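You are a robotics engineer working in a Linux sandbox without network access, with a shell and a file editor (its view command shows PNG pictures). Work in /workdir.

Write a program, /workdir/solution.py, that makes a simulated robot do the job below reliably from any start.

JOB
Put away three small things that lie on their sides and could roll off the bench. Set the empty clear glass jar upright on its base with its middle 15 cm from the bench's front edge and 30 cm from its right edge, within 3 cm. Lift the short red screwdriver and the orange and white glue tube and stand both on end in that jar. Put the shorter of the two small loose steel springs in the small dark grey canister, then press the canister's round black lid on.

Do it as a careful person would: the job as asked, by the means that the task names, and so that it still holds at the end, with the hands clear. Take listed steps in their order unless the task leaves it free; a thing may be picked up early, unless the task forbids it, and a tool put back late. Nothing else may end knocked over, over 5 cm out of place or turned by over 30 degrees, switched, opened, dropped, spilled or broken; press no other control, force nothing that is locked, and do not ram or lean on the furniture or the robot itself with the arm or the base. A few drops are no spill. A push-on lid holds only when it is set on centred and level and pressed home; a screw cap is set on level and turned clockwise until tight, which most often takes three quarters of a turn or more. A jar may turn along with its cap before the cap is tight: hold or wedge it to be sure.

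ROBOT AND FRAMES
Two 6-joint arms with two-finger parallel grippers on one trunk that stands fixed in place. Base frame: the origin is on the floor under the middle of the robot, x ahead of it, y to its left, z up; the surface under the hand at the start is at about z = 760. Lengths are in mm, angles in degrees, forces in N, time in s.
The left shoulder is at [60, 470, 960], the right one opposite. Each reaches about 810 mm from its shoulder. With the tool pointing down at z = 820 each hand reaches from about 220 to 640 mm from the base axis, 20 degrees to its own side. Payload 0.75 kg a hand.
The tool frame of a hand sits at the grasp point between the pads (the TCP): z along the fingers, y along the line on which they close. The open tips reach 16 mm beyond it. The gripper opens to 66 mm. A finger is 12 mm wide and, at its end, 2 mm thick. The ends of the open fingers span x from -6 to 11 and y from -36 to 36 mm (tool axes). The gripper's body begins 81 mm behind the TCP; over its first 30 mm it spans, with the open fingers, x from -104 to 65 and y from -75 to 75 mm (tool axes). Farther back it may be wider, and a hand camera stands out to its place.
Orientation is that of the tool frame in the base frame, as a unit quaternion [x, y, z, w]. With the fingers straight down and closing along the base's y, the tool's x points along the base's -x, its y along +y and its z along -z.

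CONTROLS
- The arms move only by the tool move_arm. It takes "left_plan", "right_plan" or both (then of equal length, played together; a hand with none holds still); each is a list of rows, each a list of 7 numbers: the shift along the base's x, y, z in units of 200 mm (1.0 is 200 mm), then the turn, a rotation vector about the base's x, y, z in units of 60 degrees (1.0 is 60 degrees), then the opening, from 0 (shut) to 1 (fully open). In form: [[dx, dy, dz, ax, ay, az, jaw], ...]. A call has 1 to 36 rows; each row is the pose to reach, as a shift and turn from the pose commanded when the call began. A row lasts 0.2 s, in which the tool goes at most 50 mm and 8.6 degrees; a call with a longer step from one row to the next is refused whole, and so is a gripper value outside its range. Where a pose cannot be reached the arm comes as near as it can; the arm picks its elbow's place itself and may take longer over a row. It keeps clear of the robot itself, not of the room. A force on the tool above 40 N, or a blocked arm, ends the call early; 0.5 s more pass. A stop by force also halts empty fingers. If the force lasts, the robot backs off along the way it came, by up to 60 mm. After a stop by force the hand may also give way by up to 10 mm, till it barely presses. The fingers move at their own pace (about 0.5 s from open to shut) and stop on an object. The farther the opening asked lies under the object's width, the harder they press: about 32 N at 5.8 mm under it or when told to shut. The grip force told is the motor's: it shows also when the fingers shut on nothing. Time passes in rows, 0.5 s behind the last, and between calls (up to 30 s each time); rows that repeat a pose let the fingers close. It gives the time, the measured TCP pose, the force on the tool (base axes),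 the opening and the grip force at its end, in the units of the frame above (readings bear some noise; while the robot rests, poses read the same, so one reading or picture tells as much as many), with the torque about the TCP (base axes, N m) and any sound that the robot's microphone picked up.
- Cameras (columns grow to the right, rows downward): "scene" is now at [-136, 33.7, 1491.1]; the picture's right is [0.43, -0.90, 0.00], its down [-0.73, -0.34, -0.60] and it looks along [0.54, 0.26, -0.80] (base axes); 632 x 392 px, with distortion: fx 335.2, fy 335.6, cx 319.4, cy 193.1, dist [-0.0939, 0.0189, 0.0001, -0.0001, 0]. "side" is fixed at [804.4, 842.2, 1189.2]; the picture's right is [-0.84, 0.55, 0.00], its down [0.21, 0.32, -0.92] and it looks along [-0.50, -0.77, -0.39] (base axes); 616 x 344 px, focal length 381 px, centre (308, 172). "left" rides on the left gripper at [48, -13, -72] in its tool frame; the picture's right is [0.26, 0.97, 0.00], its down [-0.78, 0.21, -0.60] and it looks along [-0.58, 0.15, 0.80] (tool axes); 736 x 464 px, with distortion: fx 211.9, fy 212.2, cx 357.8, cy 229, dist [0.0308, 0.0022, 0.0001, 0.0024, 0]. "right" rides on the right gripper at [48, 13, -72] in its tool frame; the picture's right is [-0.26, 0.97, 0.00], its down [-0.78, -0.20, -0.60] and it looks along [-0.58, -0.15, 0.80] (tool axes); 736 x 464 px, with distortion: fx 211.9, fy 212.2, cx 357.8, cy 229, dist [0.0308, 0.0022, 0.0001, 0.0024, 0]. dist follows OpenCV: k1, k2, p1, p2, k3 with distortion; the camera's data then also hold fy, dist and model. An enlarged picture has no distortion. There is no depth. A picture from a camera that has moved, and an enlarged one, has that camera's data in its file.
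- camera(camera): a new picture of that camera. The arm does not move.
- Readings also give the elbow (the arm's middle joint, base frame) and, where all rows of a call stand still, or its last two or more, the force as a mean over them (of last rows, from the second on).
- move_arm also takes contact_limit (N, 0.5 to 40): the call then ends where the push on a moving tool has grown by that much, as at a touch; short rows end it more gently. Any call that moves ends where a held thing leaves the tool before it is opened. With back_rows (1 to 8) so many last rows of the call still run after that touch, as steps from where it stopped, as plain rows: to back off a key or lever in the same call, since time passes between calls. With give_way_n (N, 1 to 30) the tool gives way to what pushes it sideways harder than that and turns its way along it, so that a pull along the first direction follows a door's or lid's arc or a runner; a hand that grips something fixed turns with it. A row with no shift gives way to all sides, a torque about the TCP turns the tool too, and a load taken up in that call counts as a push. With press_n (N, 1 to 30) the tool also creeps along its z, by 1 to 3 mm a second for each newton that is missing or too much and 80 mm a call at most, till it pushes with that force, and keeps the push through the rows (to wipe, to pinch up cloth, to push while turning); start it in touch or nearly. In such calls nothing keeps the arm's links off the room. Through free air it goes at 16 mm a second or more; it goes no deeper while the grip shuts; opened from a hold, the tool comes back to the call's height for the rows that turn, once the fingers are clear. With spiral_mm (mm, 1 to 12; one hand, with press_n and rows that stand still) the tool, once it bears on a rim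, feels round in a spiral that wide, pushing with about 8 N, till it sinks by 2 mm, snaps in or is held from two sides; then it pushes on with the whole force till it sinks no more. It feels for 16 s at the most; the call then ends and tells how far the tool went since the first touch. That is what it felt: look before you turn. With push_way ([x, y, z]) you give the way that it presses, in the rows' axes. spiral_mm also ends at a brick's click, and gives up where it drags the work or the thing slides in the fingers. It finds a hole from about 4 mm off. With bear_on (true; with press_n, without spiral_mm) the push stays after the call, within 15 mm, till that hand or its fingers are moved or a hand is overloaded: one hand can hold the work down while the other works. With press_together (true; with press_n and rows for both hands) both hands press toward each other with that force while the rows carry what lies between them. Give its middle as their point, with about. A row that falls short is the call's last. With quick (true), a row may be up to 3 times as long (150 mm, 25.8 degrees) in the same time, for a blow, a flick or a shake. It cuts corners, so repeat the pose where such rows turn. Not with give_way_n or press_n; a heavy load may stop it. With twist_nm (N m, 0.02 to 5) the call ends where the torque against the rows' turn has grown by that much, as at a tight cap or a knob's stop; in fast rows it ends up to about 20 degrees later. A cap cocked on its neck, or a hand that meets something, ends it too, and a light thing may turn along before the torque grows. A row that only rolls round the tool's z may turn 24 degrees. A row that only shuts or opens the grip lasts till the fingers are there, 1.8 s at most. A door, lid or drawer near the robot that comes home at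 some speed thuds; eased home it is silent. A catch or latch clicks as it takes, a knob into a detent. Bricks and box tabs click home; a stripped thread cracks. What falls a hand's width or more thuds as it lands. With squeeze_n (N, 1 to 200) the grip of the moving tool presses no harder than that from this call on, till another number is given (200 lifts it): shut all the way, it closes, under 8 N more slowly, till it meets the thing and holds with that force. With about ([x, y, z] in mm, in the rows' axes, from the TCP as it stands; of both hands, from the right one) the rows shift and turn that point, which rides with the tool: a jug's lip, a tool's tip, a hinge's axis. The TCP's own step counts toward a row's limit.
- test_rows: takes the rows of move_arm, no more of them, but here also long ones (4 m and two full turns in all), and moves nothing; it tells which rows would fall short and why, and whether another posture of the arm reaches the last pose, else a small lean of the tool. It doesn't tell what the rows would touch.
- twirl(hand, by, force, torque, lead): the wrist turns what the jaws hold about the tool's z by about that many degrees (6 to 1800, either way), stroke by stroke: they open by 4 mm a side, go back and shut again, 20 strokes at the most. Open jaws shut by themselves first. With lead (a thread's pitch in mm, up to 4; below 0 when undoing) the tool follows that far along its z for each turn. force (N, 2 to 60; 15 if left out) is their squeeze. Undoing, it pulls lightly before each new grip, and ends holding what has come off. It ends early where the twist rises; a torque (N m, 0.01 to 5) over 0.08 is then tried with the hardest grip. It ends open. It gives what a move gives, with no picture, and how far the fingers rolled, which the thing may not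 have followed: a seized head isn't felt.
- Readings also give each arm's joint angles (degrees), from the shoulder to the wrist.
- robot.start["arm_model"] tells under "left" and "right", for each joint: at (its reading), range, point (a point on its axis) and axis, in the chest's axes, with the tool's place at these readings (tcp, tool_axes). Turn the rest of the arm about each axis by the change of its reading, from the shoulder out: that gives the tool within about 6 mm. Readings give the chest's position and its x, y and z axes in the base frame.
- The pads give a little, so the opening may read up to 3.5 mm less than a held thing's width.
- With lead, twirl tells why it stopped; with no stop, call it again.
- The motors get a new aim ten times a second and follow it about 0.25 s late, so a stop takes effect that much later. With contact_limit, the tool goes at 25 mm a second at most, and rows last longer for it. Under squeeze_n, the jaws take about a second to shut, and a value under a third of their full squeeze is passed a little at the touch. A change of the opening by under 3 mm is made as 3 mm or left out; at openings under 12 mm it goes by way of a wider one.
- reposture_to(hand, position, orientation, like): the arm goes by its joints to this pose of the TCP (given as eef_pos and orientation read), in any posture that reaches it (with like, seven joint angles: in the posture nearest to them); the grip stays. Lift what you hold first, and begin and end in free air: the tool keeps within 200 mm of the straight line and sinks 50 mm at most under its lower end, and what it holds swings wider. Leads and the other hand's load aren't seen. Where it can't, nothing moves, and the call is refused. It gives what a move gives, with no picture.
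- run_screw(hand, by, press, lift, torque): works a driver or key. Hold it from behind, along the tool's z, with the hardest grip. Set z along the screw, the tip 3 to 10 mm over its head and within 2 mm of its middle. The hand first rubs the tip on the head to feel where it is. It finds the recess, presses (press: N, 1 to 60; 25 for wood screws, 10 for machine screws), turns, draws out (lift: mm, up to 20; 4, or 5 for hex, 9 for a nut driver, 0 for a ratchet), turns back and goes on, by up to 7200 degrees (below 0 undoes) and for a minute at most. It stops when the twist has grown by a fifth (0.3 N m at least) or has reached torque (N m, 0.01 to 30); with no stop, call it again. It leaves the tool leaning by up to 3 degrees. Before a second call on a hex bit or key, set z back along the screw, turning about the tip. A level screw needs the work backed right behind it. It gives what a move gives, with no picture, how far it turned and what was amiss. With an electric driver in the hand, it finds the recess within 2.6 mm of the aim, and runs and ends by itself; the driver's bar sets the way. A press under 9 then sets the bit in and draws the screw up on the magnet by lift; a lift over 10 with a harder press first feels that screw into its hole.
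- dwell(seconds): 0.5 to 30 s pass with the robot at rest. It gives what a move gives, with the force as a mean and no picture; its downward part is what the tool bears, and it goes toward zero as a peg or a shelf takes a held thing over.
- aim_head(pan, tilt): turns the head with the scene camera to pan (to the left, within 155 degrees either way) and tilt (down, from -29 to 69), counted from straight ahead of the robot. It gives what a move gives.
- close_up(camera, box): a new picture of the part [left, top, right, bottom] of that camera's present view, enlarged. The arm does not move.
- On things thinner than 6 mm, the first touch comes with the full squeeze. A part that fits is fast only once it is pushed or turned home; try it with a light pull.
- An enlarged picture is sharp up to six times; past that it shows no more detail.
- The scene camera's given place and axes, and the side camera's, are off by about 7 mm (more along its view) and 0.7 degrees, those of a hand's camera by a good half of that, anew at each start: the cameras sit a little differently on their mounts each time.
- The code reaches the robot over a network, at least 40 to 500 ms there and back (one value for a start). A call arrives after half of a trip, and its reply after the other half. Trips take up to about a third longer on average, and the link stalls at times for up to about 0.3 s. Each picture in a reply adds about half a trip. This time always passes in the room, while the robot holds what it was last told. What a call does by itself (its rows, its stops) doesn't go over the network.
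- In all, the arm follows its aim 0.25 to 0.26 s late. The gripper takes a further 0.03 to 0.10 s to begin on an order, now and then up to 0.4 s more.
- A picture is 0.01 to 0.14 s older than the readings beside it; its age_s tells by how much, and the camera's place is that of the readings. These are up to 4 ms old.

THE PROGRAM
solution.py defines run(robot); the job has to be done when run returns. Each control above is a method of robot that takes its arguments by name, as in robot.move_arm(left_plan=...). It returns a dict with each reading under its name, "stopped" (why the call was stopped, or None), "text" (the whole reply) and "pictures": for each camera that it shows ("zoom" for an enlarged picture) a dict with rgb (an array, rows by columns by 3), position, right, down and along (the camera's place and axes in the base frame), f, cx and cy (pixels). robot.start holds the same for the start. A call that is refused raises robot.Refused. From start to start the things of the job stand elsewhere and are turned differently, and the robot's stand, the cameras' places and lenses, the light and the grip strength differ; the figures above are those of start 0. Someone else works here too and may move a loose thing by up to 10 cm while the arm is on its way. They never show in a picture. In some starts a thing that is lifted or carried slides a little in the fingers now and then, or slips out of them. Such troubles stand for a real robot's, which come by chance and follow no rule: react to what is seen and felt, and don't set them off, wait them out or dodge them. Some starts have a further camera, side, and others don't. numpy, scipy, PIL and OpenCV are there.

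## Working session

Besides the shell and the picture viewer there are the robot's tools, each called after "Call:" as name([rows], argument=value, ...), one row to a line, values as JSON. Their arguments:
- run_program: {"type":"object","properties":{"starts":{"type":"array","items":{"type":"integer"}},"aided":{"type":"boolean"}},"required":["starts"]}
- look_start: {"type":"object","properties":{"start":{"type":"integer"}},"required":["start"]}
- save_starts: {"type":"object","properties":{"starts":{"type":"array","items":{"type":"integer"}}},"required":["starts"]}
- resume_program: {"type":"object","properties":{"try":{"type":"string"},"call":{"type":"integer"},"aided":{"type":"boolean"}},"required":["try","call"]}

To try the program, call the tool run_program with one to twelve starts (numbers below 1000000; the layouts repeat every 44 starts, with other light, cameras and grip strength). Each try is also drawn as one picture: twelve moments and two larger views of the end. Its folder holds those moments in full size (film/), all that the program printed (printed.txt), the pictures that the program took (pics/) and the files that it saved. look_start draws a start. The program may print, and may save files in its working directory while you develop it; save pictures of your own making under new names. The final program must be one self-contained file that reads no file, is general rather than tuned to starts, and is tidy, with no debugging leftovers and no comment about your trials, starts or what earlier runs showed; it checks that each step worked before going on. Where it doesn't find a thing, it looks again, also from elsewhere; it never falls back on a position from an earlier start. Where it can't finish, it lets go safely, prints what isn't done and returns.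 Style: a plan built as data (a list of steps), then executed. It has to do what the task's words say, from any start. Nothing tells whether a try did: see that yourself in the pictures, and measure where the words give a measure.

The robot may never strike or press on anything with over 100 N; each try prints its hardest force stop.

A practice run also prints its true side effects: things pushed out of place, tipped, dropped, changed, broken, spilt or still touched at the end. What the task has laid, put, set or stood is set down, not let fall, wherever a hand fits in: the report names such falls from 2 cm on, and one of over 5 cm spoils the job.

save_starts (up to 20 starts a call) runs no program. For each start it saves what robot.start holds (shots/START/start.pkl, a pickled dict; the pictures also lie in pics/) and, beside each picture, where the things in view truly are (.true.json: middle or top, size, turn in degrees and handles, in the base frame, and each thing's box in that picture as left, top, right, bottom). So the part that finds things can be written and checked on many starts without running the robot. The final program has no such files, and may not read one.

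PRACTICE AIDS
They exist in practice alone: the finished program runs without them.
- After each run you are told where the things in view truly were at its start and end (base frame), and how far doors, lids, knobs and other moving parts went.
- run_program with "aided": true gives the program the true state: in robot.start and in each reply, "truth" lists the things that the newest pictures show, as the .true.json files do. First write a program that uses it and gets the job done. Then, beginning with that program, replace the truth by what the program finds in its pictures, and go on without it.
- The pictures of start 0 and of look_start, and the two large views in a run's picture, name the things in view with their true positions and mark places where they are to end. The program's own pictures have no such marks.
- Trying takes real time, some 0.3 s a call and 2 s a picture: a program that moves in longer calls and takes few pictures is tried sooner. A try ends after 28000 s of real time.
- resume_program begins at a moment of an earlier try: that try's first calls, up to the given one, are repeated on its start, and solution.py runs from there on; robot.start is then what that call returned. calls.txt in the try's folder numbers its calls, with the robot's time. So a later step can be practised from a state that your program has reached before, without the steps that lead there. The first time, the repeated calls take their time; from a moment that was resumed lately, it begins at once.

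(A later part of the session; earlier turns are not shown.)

Call:
run_program(starts=[124,125,126,127,128,129,130,131,132,133,134,135], aided=true)

```text
start 124: the program ran to its end; ended at 754 s after 369 calls; force stops 0; side effects: none; picture: runs/024_start124/film.png
truly, at the start (base frame, mm): glass jar middle [414.0, 19.0, 792.0], turned 111.0 degrees; workbench end top [300.0, 50.0, 760.0], turned -90.0 degrees; short screwdriver middle [582.0, 453.0, 770.0], turned -99.0 degrees; glue tube middle [585.0, 489.0, 767.0], turned 23.0 degrees; short spring middle [586.0, 354.0, 764.0], turned -69.0 degrees; canister middle [375.0, -86.0, 784.0], turned -145.0 degrees; soldering iron middle [409.0, 345.0, 837.0], turned 28.0 degrees; canister lid middle [320.0, -60.0, 763.0], turned -90.0 degrees; slip-joint pliers middle [405.0, 322.0, 768.0], turned -155.0 degrees; slip-joint pliers handle middle [395.0, 296.0, 768.0], turned to 0.0 degrees (shut 0.0, open 28.0); iron stand middle [494.0, 405.0, 807.0], turned -165.0 degrees; insulating tape middle [393.0, 458.0, 786.0], turned -90.0 degrees; tape scrap middle [447.0, 432.0, 766.0], turned -90.0 degrees; lid middle [542.0, -9.0, 824.0], turned -155.0 degrees; insulating tape middle [402.0, 445.0, 768.0], turned -90.0 degrees; long spring middle [506.0, 267.0, 764.0], turned -55.0 degrees
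truly, at the end (base frame, mm): glass jar middle [358.0, 150.0, 792.0], turned 139.0 degrees; workbench end top [300.0, 50.0, 760.0], turned -90.0 degrees; short screwdriver middle [348.0, 160.0, 811.0], turned 112.0 degrees; glue tube middle [363.0, 144.0, 795.0], turned 152.0 degrees; short spring middle [372.0, -90.0, 777.0], turned 154.0 degrees; canister middle [369.0, -89.0, 784.0], turned -148.0 degrees; soldering iron middle [410.0, 345.0, 837.0], turned 28.0 degrees; insulating tape middle [393.0, 458.0, 786.0], turned -90.0 degrees; insulating tape middle [402.0, 445.0, 768.0], turned -90.0 degrees; long-nose pliers handle middle [449.0, 498.0, 766.0], turned to -0.0 degrees (shut 0.0, open 28.0); long-nose pliers middle [468.0, 514.0, 766.0], turned -173.0 degrees; tape scrap middle [447.0, 432.0, 766.0], turned -90.0 degrees; large screwdriver middle [541.0, 598.0, 773.0], turned -65.0 degrees; guitar string middle [351.0, 659.0, 767.0]; iron stand middle [494.0, 405.0, 807.0], turned -165.0 degrees; slip-joint pliers middle [405.0, 322.0, 768.0], turned -155.0 degrees
truly, parts that move: slip-joint pliers handle turns from 0 (shut) to 28 (open) degrees: 0 at the start, 0 to 0 on the way, 0 at the end; long-nose pliers handle turns from 0 (shut) to 28 (open) degrees: -0 at the start, -0 to -0 on the way, -0 at the end; sixth tuner key turns from 0 (shut) to 360 (open) degrees: -0 at the start, -0 to -0 on the way, -0 at the end; third tuner key turns from 0 (shut) to 360 (open) degrees: -0 at the start, -0 to -0 on the way, -0 at the end; second tuner key turns from 0 (shut) to 360 (open) degrees: -0 at the start, -0 to -0 on the way, -0 at the end; fourth tuner key turns from 0 (shut) to 360 (open) degrees: -0 at the start, -0 to -0 on the way, -0 at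 the end; first tuner key turns from 0 (shut) to 360 (open) degrees: -0 at the start, -0 to -0 on the way, -0 at the end; fifth tuner key turns from 0 (shut) to 360 (open) degrees: -0 at the start, -0 to -0 on the way, -0 at the end
Could not set the jar at its place at this try: the fingers did not close on the glass jar.
real s 1176

start 125: the program ran to its end; ended at 802 s after 361 calls; force stops 0; side effects: none; picture: runs/024_start125/film.png
truly, at the start (base frame, mm): glass jar middle [418.0, -79.0, 792.0], turned 149.0 degrees; workbench end top [300.0, 0.0, 760.0], turned -90.0 degrees; short screwdriver middle [582.0, 403.0, 770.0], turned -99.0 degrees; glue tube middle [585.0, 439.0, 767.0], turned 23.0 degrees; short spring middle [586.0, 304.0, 764.0], turned -69.0 degrees; canister middle [263.0, -38.0, 784.0], turned 28.0 degrees; soldering iron middle [409.0, 295.0, 837.0], turned 28.0 degrees; canister lid middle [320.0, -110.0, 763.0], turned -90.0 degrees; lid middle [542.0, -59.0, 824.0], turned -155.0 degrees; handle rest middle [289.0, 230.0, 808.0], turned -152.0 degrees; slip-joint pliers middle [405.0, 272.0, 768.0], turned -155.0 degrees; slip-joint pliers handle middle [395.0, 246.0, 768.0], turned to 0.0 degrees (shut 0.0, open 28.0); flux jar middle [542.0, -59.0, 794.0], turned -155.0 degrees; insulating tape middle [393.0, 408.0, 786.0], turned -90.0 degrees; drilling block middle [566.0, 31.0, 802.0], turned -152.0 degrees; insulating tape middle [402.0, 395.0, 768.0], turned -90.0 degrees
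truly, at the end (base frame, mm): glass jar middle [363.0, 96.0, 792.0], turned 139.0 degrees; workbench end top [300.0, 0.0, 760.0], turned -90.0 degrees; short screwdriver middle [355.0, 108.0, 811.0], turned -138.0 degrees; glue tube middle [369.0, 90.0, 795.0], turned 108.0 degrees; short spring middle [265.0, -37.0, 777.0], turned -139.0 degrees; canister middle [264.0, -40.0, 784.0], turned 33.0 degrees; insulating tape middle [393.0, 408.0, 786.0], turned -90.0 degrees; soldering iron middle [410.0, 295.0, 837.0], turned 28.0 degrees; insulating tape middle [402.0, 395.0, 768.0], turned -90.0 degrees; long-nose pliers middle [468.0, 464.0, 766.0], turned -173.0 degrees; long-nose pliers handle middle [449.0, 448.0, 766.0], turned to -0.0 degrees (shut 0.0, open 28.0); sixth tuner key middle [509.0, 550.0, 795.0], turned to -0.0 degrees (shut 0.0, open 360.0); large screwdriver middle [541.0, 548.0, 773.0], turned -65.0 degrees; fifth tuner key middle [536.0, 537.0, 795.0], turned to -0.0 degrees (shut 0.0, open 360.0); guitar string middle [352.0, 677.0, 777.0]; tape scrap middle [447.0, 382.0, 766.0], turned -90.0 degrees
truly, parts that move: slip-joint pliers handle turns from 0 (shut) to 28 (open) degrees: 0 at the start, 0 to 0 on the way, 0 at the end; long-nose pliers handle turns from 0 (shut) to 28 (open) degrees: -0 at the start, -0 to -0 on the way, -0 at the end; sixth tuner key turns from 0 (shut) to 360 (open) degrees: -0 at the start, -0 to -0 on the way, -0 at the end; fifth tuner key turns from 0 (shut) to 360 (open) degrees: -0 at the start, -0 to -0 on the way, -0 at the end; fourth tuner key turns from 0 (shut) to 360 (open) degrees: -0 at the start, -0 to -0 on the way, -0 at the end; third tuner key turns from 0 (shut) to 360 (open) degrees: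 -0 at the start, -0 to -0 on the way, -0 at the end; second tuner key turns from 0 (shut) to 360 (open) degrees: -0 at the start, -0 to -0 on the way, -0 at the end; first tuner key turns from 0 (shut) to 360 (open) degrees: -0 at the start, -0 to -0 on the way, -0 at the end
Could not set the jar at its place at this try: the fingers did not close on the glass jar.
real s 1220

start 126: the program ran to its end; ended at 764 s after 427 calls; force stops 0; side effects: none; picture: runs/024_start126/film.png
truly, at the start (base frame, mm): glass jar middle [407.0, -28.0, 792.0], turned 66.0 degrees; workbench end top [300.0, 50.0, 760.0], turned -90.0 degrees; short screwdriver middle [582.0, 453.0, 770.0], turned -99.0 degrees; glue tube middle [585.0, 489.0, 767.0], turned 23.0 degrees; short spring middle [586.0, 355.0, 764.0], turned -69.0 degrees; canister middle [255.0, 61.0, 784.0], turned 146.0 degrees; soldering iron middle [409.0, 345.0, 837.0], turned 28.0 degrees; canister lid middle [320.0, -60.0, 763.0], turned -90.0 degrees; lid middle [542.0, -9.0, 824.0], turned -155.0 degrees; insulating tape middle [393.0, 458.0, 786.0], turned -90.0 degrees; slip-joint pliers middle [405.0, 322.0, 768.0], turned -155.0 degrees; iron stand middle [494.0, 405.0, 807.0], turned -165.0 degrees; slip-joint pliers handle middle [395.0, 296.0, 768.0], turned to 0.0 degrees (shut 0.0, open 28.0); tape scrap middle [447.0, 432.0, 766.0], turned -90.0 degrees; insulating tape middle [402.0, 445.0, 768.0], turned -90.0 degrees; flux jar middle [542.0, -9.0, 794.0], turned -155.0 degrees
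truly, at the end (base frame, mm): glass jar middle [370.0, 149.0, 792.0], turned 74.0 degrees; workbench end top [300.0, 50.0, 760.0], turned -90.0 degrees; short screwdriver middle [361.0, 158.0, 811.0], turned 113.0 degrees; glue tube middle [379.0, 139.0, 795.0], turned -163.0 degrees; short spring middle [255.0, 59.0, 777.0], turned -134.0 degrees; canister middle [254.0, 59.0, 784.0], turned 145.0 degrees; soldering iron middle [410.0, 345.0, 836.0], turned 28.0 degrees; insulating tape middle [393.0, 458.0, 786.0], turned -90.0 degrees; insulating tape middle [402.0, 445.0, 768.0], turned -90.0 degrees; long-nose pliers handle middle [449.0, 498.0, 766.0], turned to -0.0 degrees (shut 0.0, open 28.0); long-nose pliers middle [467.0, 514.0, 766.0], turned -173.0 degrees; tape scrap middle [447.0, 432.0, 766.0], turned -90.0 degrees; large screwdriver middle [541.0, 599.0, 773.0], turned -65.0 degrees; sixth tuner key middle [509.0, 601.0, 795.0], turned to -0.0 degrees (shut 0.0, open 360.0); guitar string middle [351.0, 659.0, 767.0]; iron stand middle [494.0, 405.0, 807.0], turned -165.0 degrees
truly, parts that move: slip-joint pliers handle turns from 0 (shut) to 28 (open) degrees: 0 at the start, 0 to 0 on the way, 0 at the end; long-nose pliers handle turns from 0 (shut) to 28 (open) degrees: -0 at the start, -0 to -0 on the way, -0 at the end; sixth tuner key turns from 0 (shut) to 360 (open) degrees: -0 at the start, -0 to -0 on the way, -0 at the end; second tuner key turns from 0 (shut) to 360 (open) degrees: -0 at the start, -0 to -0 on the way, -0 at the end; third tuner key turns from 0 (shut) to 360 (open) degrees: -0 at the start, -0 to -0 on the way, -0 at the end; first tuner key turns from 0 (shut) to 360 (open) degrees: -0 at the start, -0 to -0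 on the way, -0 at the end; fourth tuner key turns from 0 (shut) to 360 (open) degrees: -0 at the start, -0 to -0 on the way, -0 at the end; fifth tuner key turns from 0 (shut) to 360 (open) degrees: -0 at the start, -0 to -0 on the way, -0 at the end
Could not set the jar at its place at this try: the glass jar slipped out of the fingers.
Could not set the jar at its place at this try: the fingers did not close on the glass jar.
Could not stand the glue tube in the jar at this try: the fingers did not get down beside the glue tube.
real s 1217

start 127: the program ran to its end; ended at 830 s after 386 calls; force stops 0; side effects: none; picture: runs/024_start127/film.png
truly, at the start (base frame, mm): glass jar middle [431.0, -30.0, 792.0], turned -145.0 degrees; workbench end top [300.0, 0.0, 760.0], turned -90.0 degrees; short screwdriver middle [582.0, 403.0, 770.0], turned -99.0 degrees; glue tube middle [585.0, 439.0, 767.0], turned 23.0 degrees; short spring middle [586.0, 304.0, 764.0], turned -69.0 degrees; canister middle [284.0, 24.0, 784.0], turned -9.0 degrees; soldering iron middle [409.0, 295.0, 837.0], turned 28.0 degrees; canister lid middle [320.0, -110.0, 763.0], turned -90.0 degrees; handle rest middle [289.0, 230.0, 808.0], turned -152.0 degrees; lid middle [542.0, -59.0, 824.0], turned -155.0 degrees; slip-joint pliers middle [405.0, 272.0, 768.0], turned -155.0 degrees; insulating tape middle [393.0, 408.0, 786.0], turned -90.0 degrees; slip-joint pliers handle middle [395.0, 246.0, 768.0], turned to 0.0 degrees (shut 0.0, open 28.0); flux jar middle [542.0, -59.0, 794.0], turned -155.0 degrees; cloth tape middle [479.0, 146.0, 784.0], turned -90.0 degrees; insulating tape middle [402.0, 395.0, 768.0], turned -90.0 degrees
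truly, at the end (base frame, mm): glass jar middle [359.0, 106.0, 792.0], turned -93.0 degrees; workbench end top [300.0, 0.0, 760.0], turned -90.0 degrees; short screwdriver middle [355.0, 119.0, 811.0], turned -138.0 degrees; glue tube middle [360.0, 95.0, 795.0], turned 75.0 degrees; short spring middle [286.0, 27.0, 777.0], turned -91.0 degrees; canister middle [284.0, 19.0, 784.0], turned -10.0 degrees; insulating tape middle [393.0, 408.0, 786.0], turned -90.0 degrees; soldering iron middle [410.0, 295.0, 837.0], turned 28.0 degrees; guitar string middle [351.0, 609.0, 767.0]; insulating tape middle [402.0, 395.0, 768.0], turned -90.0 degrees; long-nose pliers middle [468.0, 464.0, 766.0], turned -173.0 degrees; long-nose pliers handle middle [449.0, 448.0, 766.0], turned to -0.0 degrees (shut 0.0, open 28.0); sixth tuner key middle [509.0, 550.0, 795.0], turned to -0.0 degrees (shut 0.0, open 360.0); large screwdriver middle [541.0, 548.0, 773.0], turned -65.0 degrees; guitar string middle [352.0, 677.0, 777.0]; fifth tuner key middle [536.0, 537.0, 795.0], turned to -0.0 degrees (shut 0.0, open 360.0)
truly, parts that move: slip-joint pliers handle turns from 0 (shut) to 28 (open) degrees: 0 at the start, 0 to 0 on the way, 0 at the end; long-nose pliers handle turns from 0 (shut) to 28 (open) degrees: -0 at the start, -0 to -0 on the way, -0 at the end; sixth tuner key turns from 0 (shut) to 360 (open) degrees: -0 at the start, -0 to -0 on the way, -0 at the end; fifth tuner key turns from 0 (shut) to 360 (open) degrees: -0 at the start, -0 to -0 on the way, -0 at the end; fourth tuner key turns from 0 (shut) to 360 (open) degrees: -0 at the start, -0 to -0 on the way, 0 at the end; third tuner key turns from 0 (shut) to 360 (open) degrees: -0 at the start, -0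 to -0 on the way, -0 at the end; second tuner key turns from 0 (shut) to 360 (open) degrees: -0 at the start, -0 to -0 on the way, 0 at the end; first tuner key turns from 0 (shut) to 360 (open) degrees: -0 at the start, -0 to -0 on the way, 0 at the end
Could not set the jar at its place at this try: the fingers did not close on the glass jar.
Could not stand the glue tube in the jar at this try: the fingers did not get down beside the glue tube.
real s 1206

start 128: the program ran to its end; ended at 815 s after 353 calls; force stops 0; side effects: none; picture: runs/024_start128/film.png
truly, at the start (base frame, mm): glass jar middle [459.0, -55.0, 792.0], turned 177.0 degrees; workbench end top [300.0, 0.0, 760.0], turned -90.0 degrees; short screwdriver middle [582.0, 403.0, 770.0], turned -99.0 degrees; glue tube middle [585.0, 439.0, 767.0], turned 23.0 degrees; short spring middle [586.0, 305.0, 764.0], turned -69.0 degrees; canister middle [323.0, 36.0, 784.0], turned 87.0 degrees; canister lid middle [320.0, -110.0, 763.0], turned -90.0 degrees; lid middle [542.0, -59.0, 824.0], turned -155.0 degrees; soldering iron middle [409.0, 295.0, 837.0], turned 28.0 degrees; flux jar middle [542.0, -59.0, 794.0], turned -155.0 degrees; handle rest middle [289.0, 230.0, 808.0], turned -152.0 degrees; drilling block middle [566.0, 32.0, 802.0], turned -152.0 degrees; cloth tape middle [479.0, 146.0, 784.0], turned -90.0 degrees; slip-joint pliers handle middle [395.0, 246.0, 768.0], turned to 0.0 degrees (shut 0.0, open 28.0); slip-joint pliers middle [405.0, 272.0, 768.0], turned -155.0 degrees; insulating tape middle [393.0, 408.0, 786.0], turned -90.0 degrees
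truly, at the end (base frame, mm): glass jar middle [360.0, 112.0, 792.0], turned -135.0 degrees; workbench end top [300.0, 0.0, 760.0], turned -90.0 degrees; short screwdriver middle [353.0, 125.0, 811.0], turned -138.0 degrees; glue tube middle [365.0, 104.0, 795.0], turned 98.0 degrees; short spring middle [326.0, 38.0, 777.0], turned -141.0 degrees; canister middle [323.0, 34.0, 784.0], turned 93.0 degrees; insulating tape middle [393.0, 408.0, 786.0], turned -90.0 degrees; guitar string middle [351.0, 609.0, 767.0]; soldering iron middle [410.0, 295.0, 837.0], turned 28.0 degrees; insulating tape middle [402.0, 395.0, 768.0], turned -90.0 degrees; long-nose pliers middle [467.0, 464.0, 766.0], turned -173.0 degrees; long-nose pliers handle middle [449.0, 448.0, 766.0], turned to -0.0 degrees (shut 0.0, open 28.0); sixth tuner key middle [509.0, 551.0, 795.0], turned to -0.0 degrees (shut 0.0, open 360.0); large screwdriver middle [541.0, 549.0, 773.0], turned -65.0 degrees; guitar string middle [352.0, 677.0, 777.0]; fifth tuner key middle [536.0, 537.0, 795.0], turned to -0.0 degrees (shut 0.0, open 360.0)
truly, parts that move: slip-joint pliers handle turns from 0 (shut) to 28 (open) degrees: 0 at the start, 0 to 0 on the way, 0 at the end; long-nose pliers handle turns from 0 (shut) to 28 (open) degrees: -0 at the start, -0 to -0 on the way, -0 at the end; sixth tuner key turns from 0 (shut) to 360 (open) degrees: -0 at the start, -0 to -0 on the way, -0 at the end; fifth tuner key turns from 0 (shut) to 360 (open) degrees: -0 at the start, -0 to -0 on the way, -0 at the end; fourth tuner key turns from 0 (shut) to 360 (open) degrees: -0 at the start, -0 to -0 on the way, -0 at the end; third tuner key turns from 0 (shut) to 360 (open) degrees: -0 at the start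, -0 to -0 on the way, -0 at the end; second tuner key turns from 0 (shut) to 360 (open) degrees: -0 at the start, -0 to -0 on the way, -0 at the end; first tuner key turns from 0 (shut) to 360 (open) degrees: -0 at the start, -0 to -0 on the way, -0 at the end
real s 1199

start 129: the program ran to its end; ended at 796 s after 357 calls; force stops 0; side effects: none; picture: runs/024_start129/film.png
truly, at the start (base frame, mm): glass jar middle [435.0, 9.0, 792.0], turned 59.0 degrees; workbench end top [300.0, 50.0, 760.0], turned -90.0 degrees; short screwdriver middle [582.0, 453.0, 770.0], turned -99.0 degrees; glue tube middle [585.0, 489.0, 767.0], turned 23.0 degrees; short spring middle [586.0, 354.0, 764.0], turned -69.0 degrees; canister middle [242.0, 32.0, 784.0], turned 103.0 degrees; canister lid middle [320.0, -60.0, 763.0], turned -90.0 degrees; soldering iron middle [409.0, 345.0, 837.0], turned 28.0 degrees; lid middle [542.0, -9.0, 824.0], turned -155.0 degrees; flux jar middle [542.0, -9.0, 794.0], turned -155.0 degrees; drilling block middle [566.0, 81.0, 802.0], turned -152.0 degrees; handle rest middle [289.0, 280.0, 808.0], turned -152.0 degrees; slip-joint pliers middle [405.0, 322.0, 768.0], turned -155.0 degrees; slip-joint pliers handle middle [395.0, 296.0, 768.0], turned to 0.0 degrees (shut 0.0, open 28.0); cloth tape middle [479.0, 196.0, 784.0], turned -90.0 degrees; insulating tape middle [393.0, 458.0, 786.0], turned -90.0 degrees
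truly, at the end (base frame, mm): glass jar middle [366.0, 146.0, 792.0], turned 62.0 degrees; workbench end top [300.0, 50.0, 760.0], turned -90.0 degrees; short screwdriver middle [356.0, 157.0, 811.0], turned 108.0 degrees; glue tube middle [370.0, 140.0, 795.0], turned 149.0 degrees; short spring middle [244.0, 33.0, 777.0], turned -88.0 degrees; canister middle [243.0, 29.0, 784.0], turned 103.0 degrees; soldering iron middle [409.0, 345.0, 837.0], turned 28.0 degrees; insulating tape middle [393.0, 458.0, 786.0], turned -90.0 degrees; insulating tape middle [402.0, 445.0, 768.0], turned -90.0 degrees; long-nose pliers handle middle [449.0, 498.0, 766.0], turned to -0.0 degrees (shut 0.0, open 28.0); long-nose pliers middle [468.0, 514.0, 766.0], turned -173.0 degrees; tape scrap middle [447.0, 432.0, 766.0], turned -90.0 degrees; large screwdriver middle [541.0, 598.0, 773.0], turned -65.0 degrees; guitar string middle [351.0, 659.0, 767.0]; iron stand middle [494.0, 405.0, 807.0], turned -165.0 degrees; slip-joint pliers middle [405.0, 322.0, 768.0], turned -155.0 degrees
truly, parts that move: slip-joint pliers handle turns from 0 (shut) to 28 (open) degrees: 0 at the start, 0 to 0 on the way, 0 at the end; long-nose pliers handle turns from 0 (shut) to 28 (open) degrees: -0 at the start, -0 to -0 on the way, -0 at the end; sixth tuner key turns from 0 (shut) to 360 (open) degrees: -0 at the start, -0 to -0 on the way, -0 at the end; second tuner key turns from 0 (shut) to 360 (open) degrees: -0 at the start, -0 to -0 on the way, -0 at the end; third tuner key turns from 0 (shut) to 360 (open) degrees: -0 at the start, -0 to -0 on the way, -0 at the end; first tuner key turns from 0 (shut) to 360 (open) degrees: -0 at the start, -0 to -0 on the way, -0 at the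 end; fourth tuner key turns from 0 (shut) to 360 (open) degrees: -0 at the start, -0 to -0 on the way, -0 at the end; fifth tuner key turns from 0 (shut) to 360 (open) degrees: -0 at the start, -0 to -0 on the way, -0 at the end
real s 1213

start 130: the program ran to its end; ended at 820 s after 369 calls; force stops 0; side effects: none; picture: runs/024_start130/film.png
truly, at the start (base frame, mm): glass jar middle [428.0, -38.0, 792.0], turned -163.0 degrees; workbench end top [300.0, 0.0, 760.0], turned -90.0 degrees; short screwdriver middle [582.0, 403.0, 770.0], turned -99.0 degrees; glue tube middle [585.0, 439.0, 767.0], turned 23.0 degrees; short spring middle [586.0, 304.0, 764.0], turned -69.0 degrees; canister middle [249.0, -61.0, 784.0], turned 165.0 degrees; soldering iron middle [409.0, 295.0, 837.0], turned 28.0 degrees; handle rest middle [289.0, 230.0, 808.0], turned -152.0 degrees; slip-joint pliers middle [405.0, 272.0, 768.0], turned -155.0 degrees; slip-joint pliers handle middle [395.0, 246.0, 768.0], turned to 0.0 degrees (shut 0.0, open 28.0); canister lid middle [320.0, -110.0, 763.0], turned -90.0 degrees; insulating tape middle [393.0, 408.0, 786.0], turned -90.0 degrees; insulating tape middle [402.0, 395.0, 768.0], turned -90.0 degrees; tape scrap middle [447.0, 382.0, 766.0], turned -90.0 degrees; cloth tape middle [479.0, 146.0, 784.0], turned -90.0 degrees; lid middle [542.0, -59.0, 824.0], turned -155.0 degrees
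truly, at the end (base frame, mm): glass jar middle [360.0, 101.0, 792.0], turned -157.0 degrees; workbench end top [300.0, 0.0, 760.0], turned -90.0 degrees; short screwdriver middle [353.0, 113.0, 811.0], turned -137.0 degrees; glue tube middle [367.0, 95.0, 795.0], turned 152.0 degrees; short spring middle [268.0, 6.0, 777.0], turned -57.0 degrees; canister middle [266.0, 5.0, 784.0], turned 166.0 degrees; insulating tape middle [393.0, 408.0, 786.0], turned -90.0 degrees; soldering iron middle [409.0, 295.0, 837.0], turned 28.0 degrees; guitar string middle [351.0, 609.0, 767.0]; long-nose pliers middle [468.0, 464.0, 766.0], turned -173.0 degrees; insulating tape middle [402.0, 395.0, 768.0], turned -90.0 degrees; long-nose pliers handle middle [449.0, 448.0, 766.0], turned to -0.0 degrees (shut 0.0, open 28.0); sixth tuner key middle [509.0, 550.0, 795.0], turned to -0.0 degrees (shut 0.0, open 360.0); large screwdriver middle [541.0, 548.0, 773.0], turned -65.0 degrees; fifth tuner key middle [536.0, 537.0, 795.0], turned to -0.0 degrees (shut 0.0, open 360.0); guitar string middle [352.0, 677.0, 777.0]
truly, parts that move: slip-joint pliers handle turns from 0 (shut) to 28 (open) degrees: 0 at the start, 0 to 0 on the way, 0 at the end; long-nose pliers handle turns from 0 (shut) to 28 (open) degrees: -0 at the start, -0 to -0 on the way, -0 at the end; sixth tuner key turns from 0 (shut) to 360 (open) degrees: -0 at the start, -0 to -0 on the way, -0 at the end; fifth tuner key turns from 0 (shut) to 360 (open) degrees: -0 at the start, -0 to -0 on the way, -0 at the end; fourth tuner key turns from 0 (shut) to 360 (open) degrees: -0 at the start, -0 to -0 on the way, -0 at the end; third tuner key turns from 0 (shut) to 360 (open) degrees: -0 at the start,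 -0 to -0 on the way, -0 at the end; second tuner key turns from 0 (shut) to 360 (open) degrees: -0 at the start, -0 to -0 on the way, -0 at the end; first tuner key turns from 0 (shut) to 360 (open) degrees: -0 at the start, -0 to -0 on the way, -0 at the end
real s 1211

start 131: the program ran to its end; ended at 1214 s after 530 calls; force stops 0; side effects: none; picture: runs/024_start131/film.png
truly, at the start (base frame, mm): glass jar middle [462.0, 5.0, 792.0], turned -95.0 degrees; workbench end top [300.0, 50.0, 760.0], turned -90.0 degrees; short screwdriver middle [582.0, 453.0, 770.0], turned -99.0 degrees; glue tube middle [585.0, 489.0, 767.0], turned 23.0 degrees; short spring middle [586.0, 354.0, 764.0], turned -69.0 degrees; canister middle [289.0, 101.0, 784.0], turned 75.0 degrees; soldering iron middle [409.0, 345.0, 837.0], turned 28.0 degrees; canister lid middle [320.0, -60.0, 763.0], turned -90.0 degrees; insulating tape middle [393.0, 458.0, 786.0], turned -90.0 degrees; lid middle [542.0, -9.0, 824.0], turned -155.0 degrees; insulating tape middle [402.0, 445.0, 768.0], turned -90.0 degrees; iron stand middle [494.0, 405.0, 807.0], turned -165.0 degrees; tape scrap middle [447.0, 432.0, 766.0], turned -90.0 degrees; flux jar middle [542.0, -9.0, 794.0], turned -155.0 degrees; long-nose pliers handle middle [449.0, 498.0, 766.0], turned to -0.0 degrees (shut 0.0, open 28.0); slip-joint pliers middle [405.0, 322.0, 768.0], turned -155.0 degrees
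truly, at the end (base frame, mm): glass jar middle [364.0, 154.0, 792.0], turned -101.0 degrees; workbench end top [300.0, 50.0, 760.0], turned -90.0 degrees; short screwdriver middle [354.0, 164.0, 811.0], turned 112.0 degrees; glue tube middle [370.0, 147.0, 795.0], turned 153.0 degrees; short spring middle [289.0, 99.0, 777.0], turned -103.0 degrees; canister middle [286.0, 94.0, 784.0], turned 75.0 degrees; soldering iron middle [410.0, 345.0, 837.0], turned 28.0 degrees; insulating tape middle [393.0, 458.0, 786.0], turned -90.0 degrees; insulating tape middle [402.0, 445.0, 768.0], turned -90.0 degrees; long-nose pliers handle middle [449.0, 498.0, 766.0], turned to -0.0 degrees (shut 0.0, open 28.0); long-nose pliers middle [468.0, 514.0, 766.0], turned -173.0 degrees; tape scrap middle [447.0, 432.0, 766.0], turned -90.0 degrees; guitar string middle [351.0, 659.0, 767.0]; large screwdriver middle [541.0, 598.0, 773.0], turned -65.0 degrees; iron stand middle [494.0, 405.0, 807.0], turned -165.0 degrees; slip-joint pliers middle [405.0, 322.0, 768.0], turned -155.0 degrees
truly, parts that move: long-nose pliers handle turns from 0 (shut) to 28 (open) degrees: -0 at the start, -0 to -0 on the way, -0 at the end; slip-joint pliers handle turns from 0 (shut) to 28 (open) degrees: 0 at the start, 0 to 0 on the way, 0 at the end; sixth tuner key turns from 0 (shut) to 360 (open) degrees: -0 at the start, -0 to -0 on the way, 0 at the end; fifth tuner key turns from 0 (shut) to 360 (open) degrees: -0 at the start, -0 to -0 on the way, 0 at the end; second tuner key turns from 0 (shut) to 360 (open) degrees: -0 at the start, -0 to -0 on the way, -0 at the end; third tuner key turns from 0 (shut) to 360 (open) degrees: -0 at the start, -0 to -0 on the way, -0 at the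 end; first tuner key turns from 0 (shut) to 360 (open) degrees: -0 at the start, -0 to -0 on the way, 0 at the end; fourth tuner key turns from 0 (shut) to 360 (open) degrees: -0 at the start, -0 to -0 on the way, 0 at the end
Could not look over the bench at this try: the glass jar was not found.
real s 1495

start 132: the program ran to its end; ended at 592 s after 317 calls; force stops 0; side effects: none; picture: runs/024_start132/film.png
truly, at the start (base frame, mm): glass jar middle [390.0, -63.0, 792.0], turned 9.0 degrees; workbench end top [300.0, 0.0, 760.0], turned -90.0 degrees; short screwdriver middle [582.0, 403.0, 770.0], turned -99.0 degrees; glue tube middle [585.0, 439.0, 767.0], turned 23.0 degrees; short spring middle [586.0, 304.0, 764.0], turned -69.0 degrees; canister middle [239.0, -21.0, 784.0], turned 135.0 degrees; canister lid middle [320.0, -110.0, 763.0], turned -90.0 degrees; lid middle [542.0, -59.0, 824.0], turned -155.0 degrees; soldering iron middle [409.0, 295.0, 837.0], turned 28.0 degrees; flux jar middle [542.0, -59.0, 794.0], turned -155.0 degrees; handle rest middle [289.0, 230.0, 808.0], turned -152.0 degrees; drilling block middle [566.0, 31.0, 802.0], turned -152.0 degrees; cloth tape middle [479.0, 146.0, 784.0], turned -90.0 degrees; slip-joint pliers middle [405.0, 272.0, 768.0], turned -155.0 degrees; slip-joint pliers handle middle [395.0, 246.0, 768.0], turned to 0.0 degrees (shut 0.0, open 28.0); insulating tape middle [393.0, 408.0, 786.0], turned -90.0 degrees
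truly, at the end (base frame, mm): glass jar middle [361.0, 97.0, 792.0], turned 14.0 degrees; workbench end top [300.0, 0.0, 760.0], turned -90.0 degrees; short screwdriver middle [356.0, 110.0, 811.0], turned -138.0 degrees; glue tube middle [367.0, 91.0, 795.0], turned 154.0 degrees; short spring middle [240.0, -19.0, 777.0], turned -133.0 degrees; canister middle [239.0, -21.0, 784.0], turned 135.0 degrees; insulating tape middle [393.0, 408.0, 786.0], turned -90.0 degrees; guitar string middle [351.0, 609.0, 767.0]; soldering iron middle [410.0, 295.0, 837.0], turned 28.0 degrees; insulating tape middle [402.0, 395.0, 768.0], turned -90.0 degrees; long-nose pliers middle [468.0, 464.0, 766.0], turned -173.0 degrees; long-nose pliers handle middle [449.0, 448.0, 766.0], turned to -0.0 degrees (shut 0.0, open 28.0); sixth tuner key middle [509.0, 550.0, 795.0], turned to -0.0 degrees (shut 0.0, open 360.0); large screwdriver middle [541.0, 548.0, 773.0], turned -65.0 degrees; guitar string middle [352.0, 677.0, 777.0]; tape scrap middle [447.0, 382.0, 766.0], turned -90.0 degrees
truly, parts that move: slip-joint pliers handle turns from 0 (shut) to 28 (open) degrees: 0 at the start, 0 to 0 on the way, 0 at the end; long-nose pliers handle turns from 0 (shut) to 28 (open) degrees: -0 at the start, -0 to -0 on the way, -0 at the end; sixth tuner key turns from 0 (shut) to 360 (open) degrees: -0 at the start, -0 to -0 on the way, -0 at the end; fifth tuner key turns from 0 (shut) to 360 (open) degrees: -0 at the start, -0 to -0 on the way, -0 at the end; fourth tuner key turns from 0 (shut) to 360 (open) degrees: -0 at the start, -0 to -0 on the way, -0 at the end; third tuner key turns from 0 (shut) to 360 (open) degrees: -0 at the start, -0 to -0 on the way, -0 at the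 end; second tuner key turns from 0 (shut) to 360 (open) degrees: -0 at the start, -0 to -0 on the way, -0 at the end; first tuner key turns from 0 (shut) to 360 (open) degrees: -0 at the start, -0 to -0 on the way, -0 at the end
real s 1106

start 133: the program ran to its end; ended at 668 s after 365 calls; force stops 0; side effects: none; picture: runs/024_start133/film.png
truly, at the start (base frame, mm): glass jar middle [432.0, -60.0, 792.0], turned 173.0 degrees; workbench end top [300.0, 0.0, 760.0], turned -90.0 degrees; short screwdriver middle [582.0, 403.0, 770.0], turned -99.0 degrees; glue tube middle [585.0, 439.0, 767.0], turned 23.0 degrees; short spring middle [586.0, 304.0, 764.0], turned -69.0 degrees; canister middle [305.0, -37.0, 784.0], turned -97.0 degrees; soldering iron middle [409.0, 295.0, 837.0], turned 28.0 degrees; handle rest middle [289.0, 230.0, 808.0], turned -152.0 degrees; canister lid middle [320.0, -110.0, 763.0], turned -90.0 degrees; slip-joint pliers handle middle [395.0, 246.0, 768.0], turned to 0.0 degrees (shut 0.0, open 28.0); slip-joint pliers middle [405.0, 272.0, 768.0], turned -155.0 degrees; cloth tape middle [479.0, 146.0, 784.0], turned -90.0 degrees; lid middle [542.0, -59.0, 824.0], turned -155.0 degrees; flux jar middle [542.0, -59.0, 794.0], turned -155.0 degrees; long spring middle [506.0, 217.0, 764.0], turned -55.0 degrees; insulating tape middle [393.0, 408.0, 786.0], turned -90.0 degrees
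truly, at the end (base frame, mm): glass jar middle [361.0, 98.0, 792.0], turned -164.0 degrees; workbench end top [300.0, 0.0, 760.0], turned -90.0 degrees; short screwdriver middle [353.0, 109.0, 811.0], turned -143.0 degrees; glue tube middle [368.0, 90.0, 795.0], turned 161.0 degrees; short spring middle [240.0, -61.0, 777.0], turned -93.0 degrees; canister middle [238.0, -65.0, 784.0], turned -97.0 degrees; insulating tape middle [393.0, 408.0, 786.0], turned -90.0 degrees; soldering iron middle [410.0, 295.0, 837.0], turned 28.0 degrees; guitar string middle [351.0, 609.0, 767.0]; insulating tape middle [402.0, 395.0, 768.0], turned -90.0 degrees; long-nose pliers middle [468.0, 464.0, 766.0], turned -173.0 degrees; long-nose pliers handle middle [449.0, 448.0, 766.0], turned to -0.0 degrees (shut 0.0, open 28.0); large screwdriver middle [541.0, 548.0, 773.0], turned -65.0 degrees; sixth tuner key middle [509.0, 550.0, 795.0], turned to -0.0 degrees (shut 0.0, open 360.0); fifth tuner key middle [536.0, 537.0, 795.0], turned to -0.0 degrees (shut 0.0, open 360.0); tape scrap middle [447.0, 382.0, 766.0], turned -90.0 degrees
truly, parts that move: slip-joint pliers handle turns from 0 (shut) to 28 (open) degrees: 0 at the start, 0 to 0 on the way, 0 at the end; long-nose pliers handle turns from 0 (shut) to 28 (open) degrees: -0 at the start, -0 to -0 on the way, -0 at the end; sixth tuner key turns from 0 (shut) to 360 (open) degrees: -0 at the start, -0 to -0 on the way, -0 at the end; fifth tuner key turns from 0 (shut) to 360 (open) degrees: -0 at the start, -0 to -0 on the way, -0 at the end; fourth tuner key turns from 0 (shut) to 360 (open) degrees: -0 at the start, -0 to -0 on the way, -0 at the end; third tuner key turns from 0 (shut) to 360 (open) degrees: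 -0 at the start, -0 to -0 on the way, -0 at the end; second tuner key turns from 0 (shut) to 360 (open) degrees: -0 at the start, -0 to -0 on the way, -0 at the end; first tuner key turns from 0 (shut) to 360 (open) degrees: -0 at the start, -0 to -0 on the way, -0 at the end
real s 1181

start 134: the program ran to its end; ended at 749 s after 343 calls; force stops 0; side effects: none; picture: runs/024_start134/film.png
truly, at the start (base frame, mm): glass jar middle [463.0, -67.0, 792.0], turned -66.0 degrees; workbench end top [350.0, 0.0, 760.0], turned -90.0 degrees; short screwdriver middle [632.0, 403.0, 770.0], turned -99.0 degrees; glue tube middle [635.0, 439.0, 767.0], turned 23.0 degrees; short spring middle [636.0, 305.0, 764.0], turned -69.0 degrees; canister middle [295.0, -74.0, 784.0], turned 33.0 degrees; canister lid middle [370.0, -110.0, 763.0], turned -90.0 degrees; soldering iron middle [459.0, 295.0, 837.0], turned 28.0 degrees; lid middle [592.0, -59.0, 824.0], turned -155.0 degrees; handle rest middle [339.0, 230.0, 808.0], turned -152.0 degrees; flux jar middle [592.0, -59.0, 794.0], turned -155.0 degrees; drilling block middle [616.0, 32.0, 802.0], turned -152.0 degrees; slip-joint pliers handle middle [445.0, 246.0, 768.0], turned to 0.0 degrees (shut 0.0, open 28.0); slip-joint pliers middle [455.0, 272.0, 768.0], turned -155.0 degrees; cloth tape middle [529.0, 146.0, 784.0], turned -90.0 degrees; insulating tape middle [443.0, 408.0, 786.0], turned -90.0 degrees
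truly, at the end (base frame, mm): glass jar middle [410.0, 101.0, 792.0], turned -49.0 degrees; workbench end top [350.0, 0.0, 760.0], turned -90.0 degrees; short screwdriver middle [403.0, 113.0, 811.0], turned -140.0 degrees; glue tube middle [417.0, 92.0, 795.0], turned 103.0 degrees; short spring middle [299.0, -71.0, 777.0], turned -143.0 degrees; canister middle [297.0, -74.0, 784.0], turned 33.0 degrees; insulating tape middle [443.0, 408.0, 786.0], turned -90.0 degrees; guitar string middle [401.0, 609.0, 767.0]; soldering iron middle [460.0, 295.0, 837.0], turned 28.0 degrees; insulating tape middle [452.0, 395.0, 768.0], turned -90.0 degrees; long-nose pliers middle [517.0, 464.0, 766.0], turned -173.0 degrees; long-nose pliers handle middle [499.0, 448.0, 766.0], turned to -0.0 degrees (shut 0.0, open 28.0); guitar string middle [402.0, 677.0, 777.0]; large screwdriver middle [591.0, 548.0, 773.0], turned -65.0 degrees; sixth tuner key middle [559.0, 551.0, 795.0], turned to -0.0 degrees (shut 0.0, open 360.0); tape scrap middle [497.0, 382.0, 766.0], turned -90.0 degrees
truly, parts that move: slip-joint pliers handle turns from 0 (shut) to 28 (open) degrees: 0 at the start, 0 to 0 on the way, 0 at the end; long-nose pliers handle turns from 0 (shut) to 28 (open) degrees: -0 at the start, -0 to -0 on the way, -0 at the end; sixth tuner key turns from 0 (shut) to 360 (open) degrees: -0 at the start, -0 to -0 on the way, -0 at the end; fifth tuner key turns from 0 (shut) to 360 (open) degrees: -0 at the start, -0 to -0 on the way, -0 at the end; third tuner key turns from 0 (shut) to 360 (open) degrees: -0 at the start, -0 to -0 on the way, -0 at the end; second tuner key turns from 0 (shut) to 360 (open) degrees: -0 at the start, -0 to -0 on the way, -0 at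 the end; fourth tuner key turns from 0 (shut) to 360 (open) degrees: -0 at the start, -0 to -0 on the way, -0 at the end; first tuner key turns from 0 (shut) to 360 (open) degrees: -0 at the start, -0 to -0 on the way, -0 at the end
real s 1215

start 135: the program ran to its end; ended at 663 s after 337 calls; force stops 0; side effects: none; picture: runs/024_start135/film.png
truly, at the start (base frame, mm): glass jar middle [424.0, -38.0, 792.0], turned 104.0 degrees; workbench end top [300.0, 0.0, 760.0], turned -90.0 degrees; short screwdriver middle [582.0, 403.0, 770.0], turned -99.0 degrees; glue tube middle [585.0, 439.0, 767.0], turned 23.0 degrees; short spring middle [586.0, 304.0, 764.0], turned -69.0 degrees; canister middle [277.0, 23.0, 784.0], turned 60.0 degrees; soldering iron middle [409.0, 295.0, 837.0], turned 28.0 degrees; canister lid middle [320.0, -110.0, 763.0], turned -90.0 degrees; insulating tape middle [393.0, 408.0, 786.0], turned -90.0 degrees; insulating tape middle [402.0, 395.0, 768.0], turned -90.0 degrees; lid middle [542.0, -59.0, 824.0], turned -155.0 degrees; iron stand middle [494.0, 355.0, 807.0], turned -165.0 degrees; tape scrap middle [447.0, 382.0, 766.0], turned -90.0 degrees; handle rest middle [289.0, 230.0, 808.0], turned -152.0 degrees; long-nose pliers handle middle [449.0, 448.0, 766.0], turned to -0.0 degrees (shut 0.0, open 28.0); slip-joint pliers middle [405.0, 272.0, 768.0], turned -155.0 degrees
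truly, at the end (base frame, mm): glass jar middle [362.0, 97.0, 792.0], turned 104.0 degrees; workbench end top [300.0, 0.0, 760.0], turned -90.0 degrees; short screwdriver middle [356.0, 110.0, 811.0], turned -137.0 degrees; glue tube middle [367.0, 89.0, 795.0], turned 144.0 degrees; short spring middle [275.0, 15.0, 777.0], turned -80.0 degrees; canister middle [273.0, 18.0, 784.0], turned 52.0 degrees; insulating tape middle [393.0, 408.0, 786.0], turned -90.0 degrees; soldering iron middle [410.0, 295.0, 837.0], turned 28.0 degrees; insulating tape middle [402.0, 395.0, 768.0], turned -90.0 degrees; long-nose pliers middle [468.0, 464.0, 766.0], turned -173.0 degrees; long-nose pliers handle middle [449.0, 448.0, 766.0], turned to -0.0 degrees (shut 0.0, open 28.0); large screwdriver middle [541.0, 548.0, 773.0], turned -65.0 degrees; guitar string middle [352.0, 677.0, 777.0]; tape scrap middle [447.0, 382.0, 766.0], turned -90.0 degrees; fifth tuner key middle [536.0, 537.0, 795.0], turned to -0.0 degrees (shut 0.0, open 360.0); guitar neck middle [429.0, 660.0, 781.0], turned -33.0 degrees
truly, parts that move: long-nose pliers handle turns from 0 (shut) to 28 (open) degrees: -0 at the start, -0 to -0 on the way, -0 at the end; slip-joint pliers handle turns from 0 (shut) to 28 (open) degrees: 0 at the start, 0 to 0 on the way, 0 at the end; sixth tuner key turns from 0 (shut) to 360 (open) degrees: -0 at the start, -0 to -0 on the way, -0 at the end; fifth tuner key turns from 0 (shut) to 360 (open) degrees: -0 at the start, -0 to -0 on the way, -0 at the end; fourth tuner key turns from 0 (shut) to 360 (open) degrees: -0 at the start, -0 to -0 on the way, -0 at the end; third tuner key turns from 0 (shut) to 360 (open) degrees: -0 at the start, -0 to -0 on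 the way, -0 at the end; second tuner key turns from 0 (shut) to 360 (open) degrees: -0 at the start, -0 to -0 on the way, -0 at the end; first tuner key turns from 0 (shut) to 360 (open) degrees: -0 at the start, -0 to -0 on the way, -0 at the end
real s 1169
```

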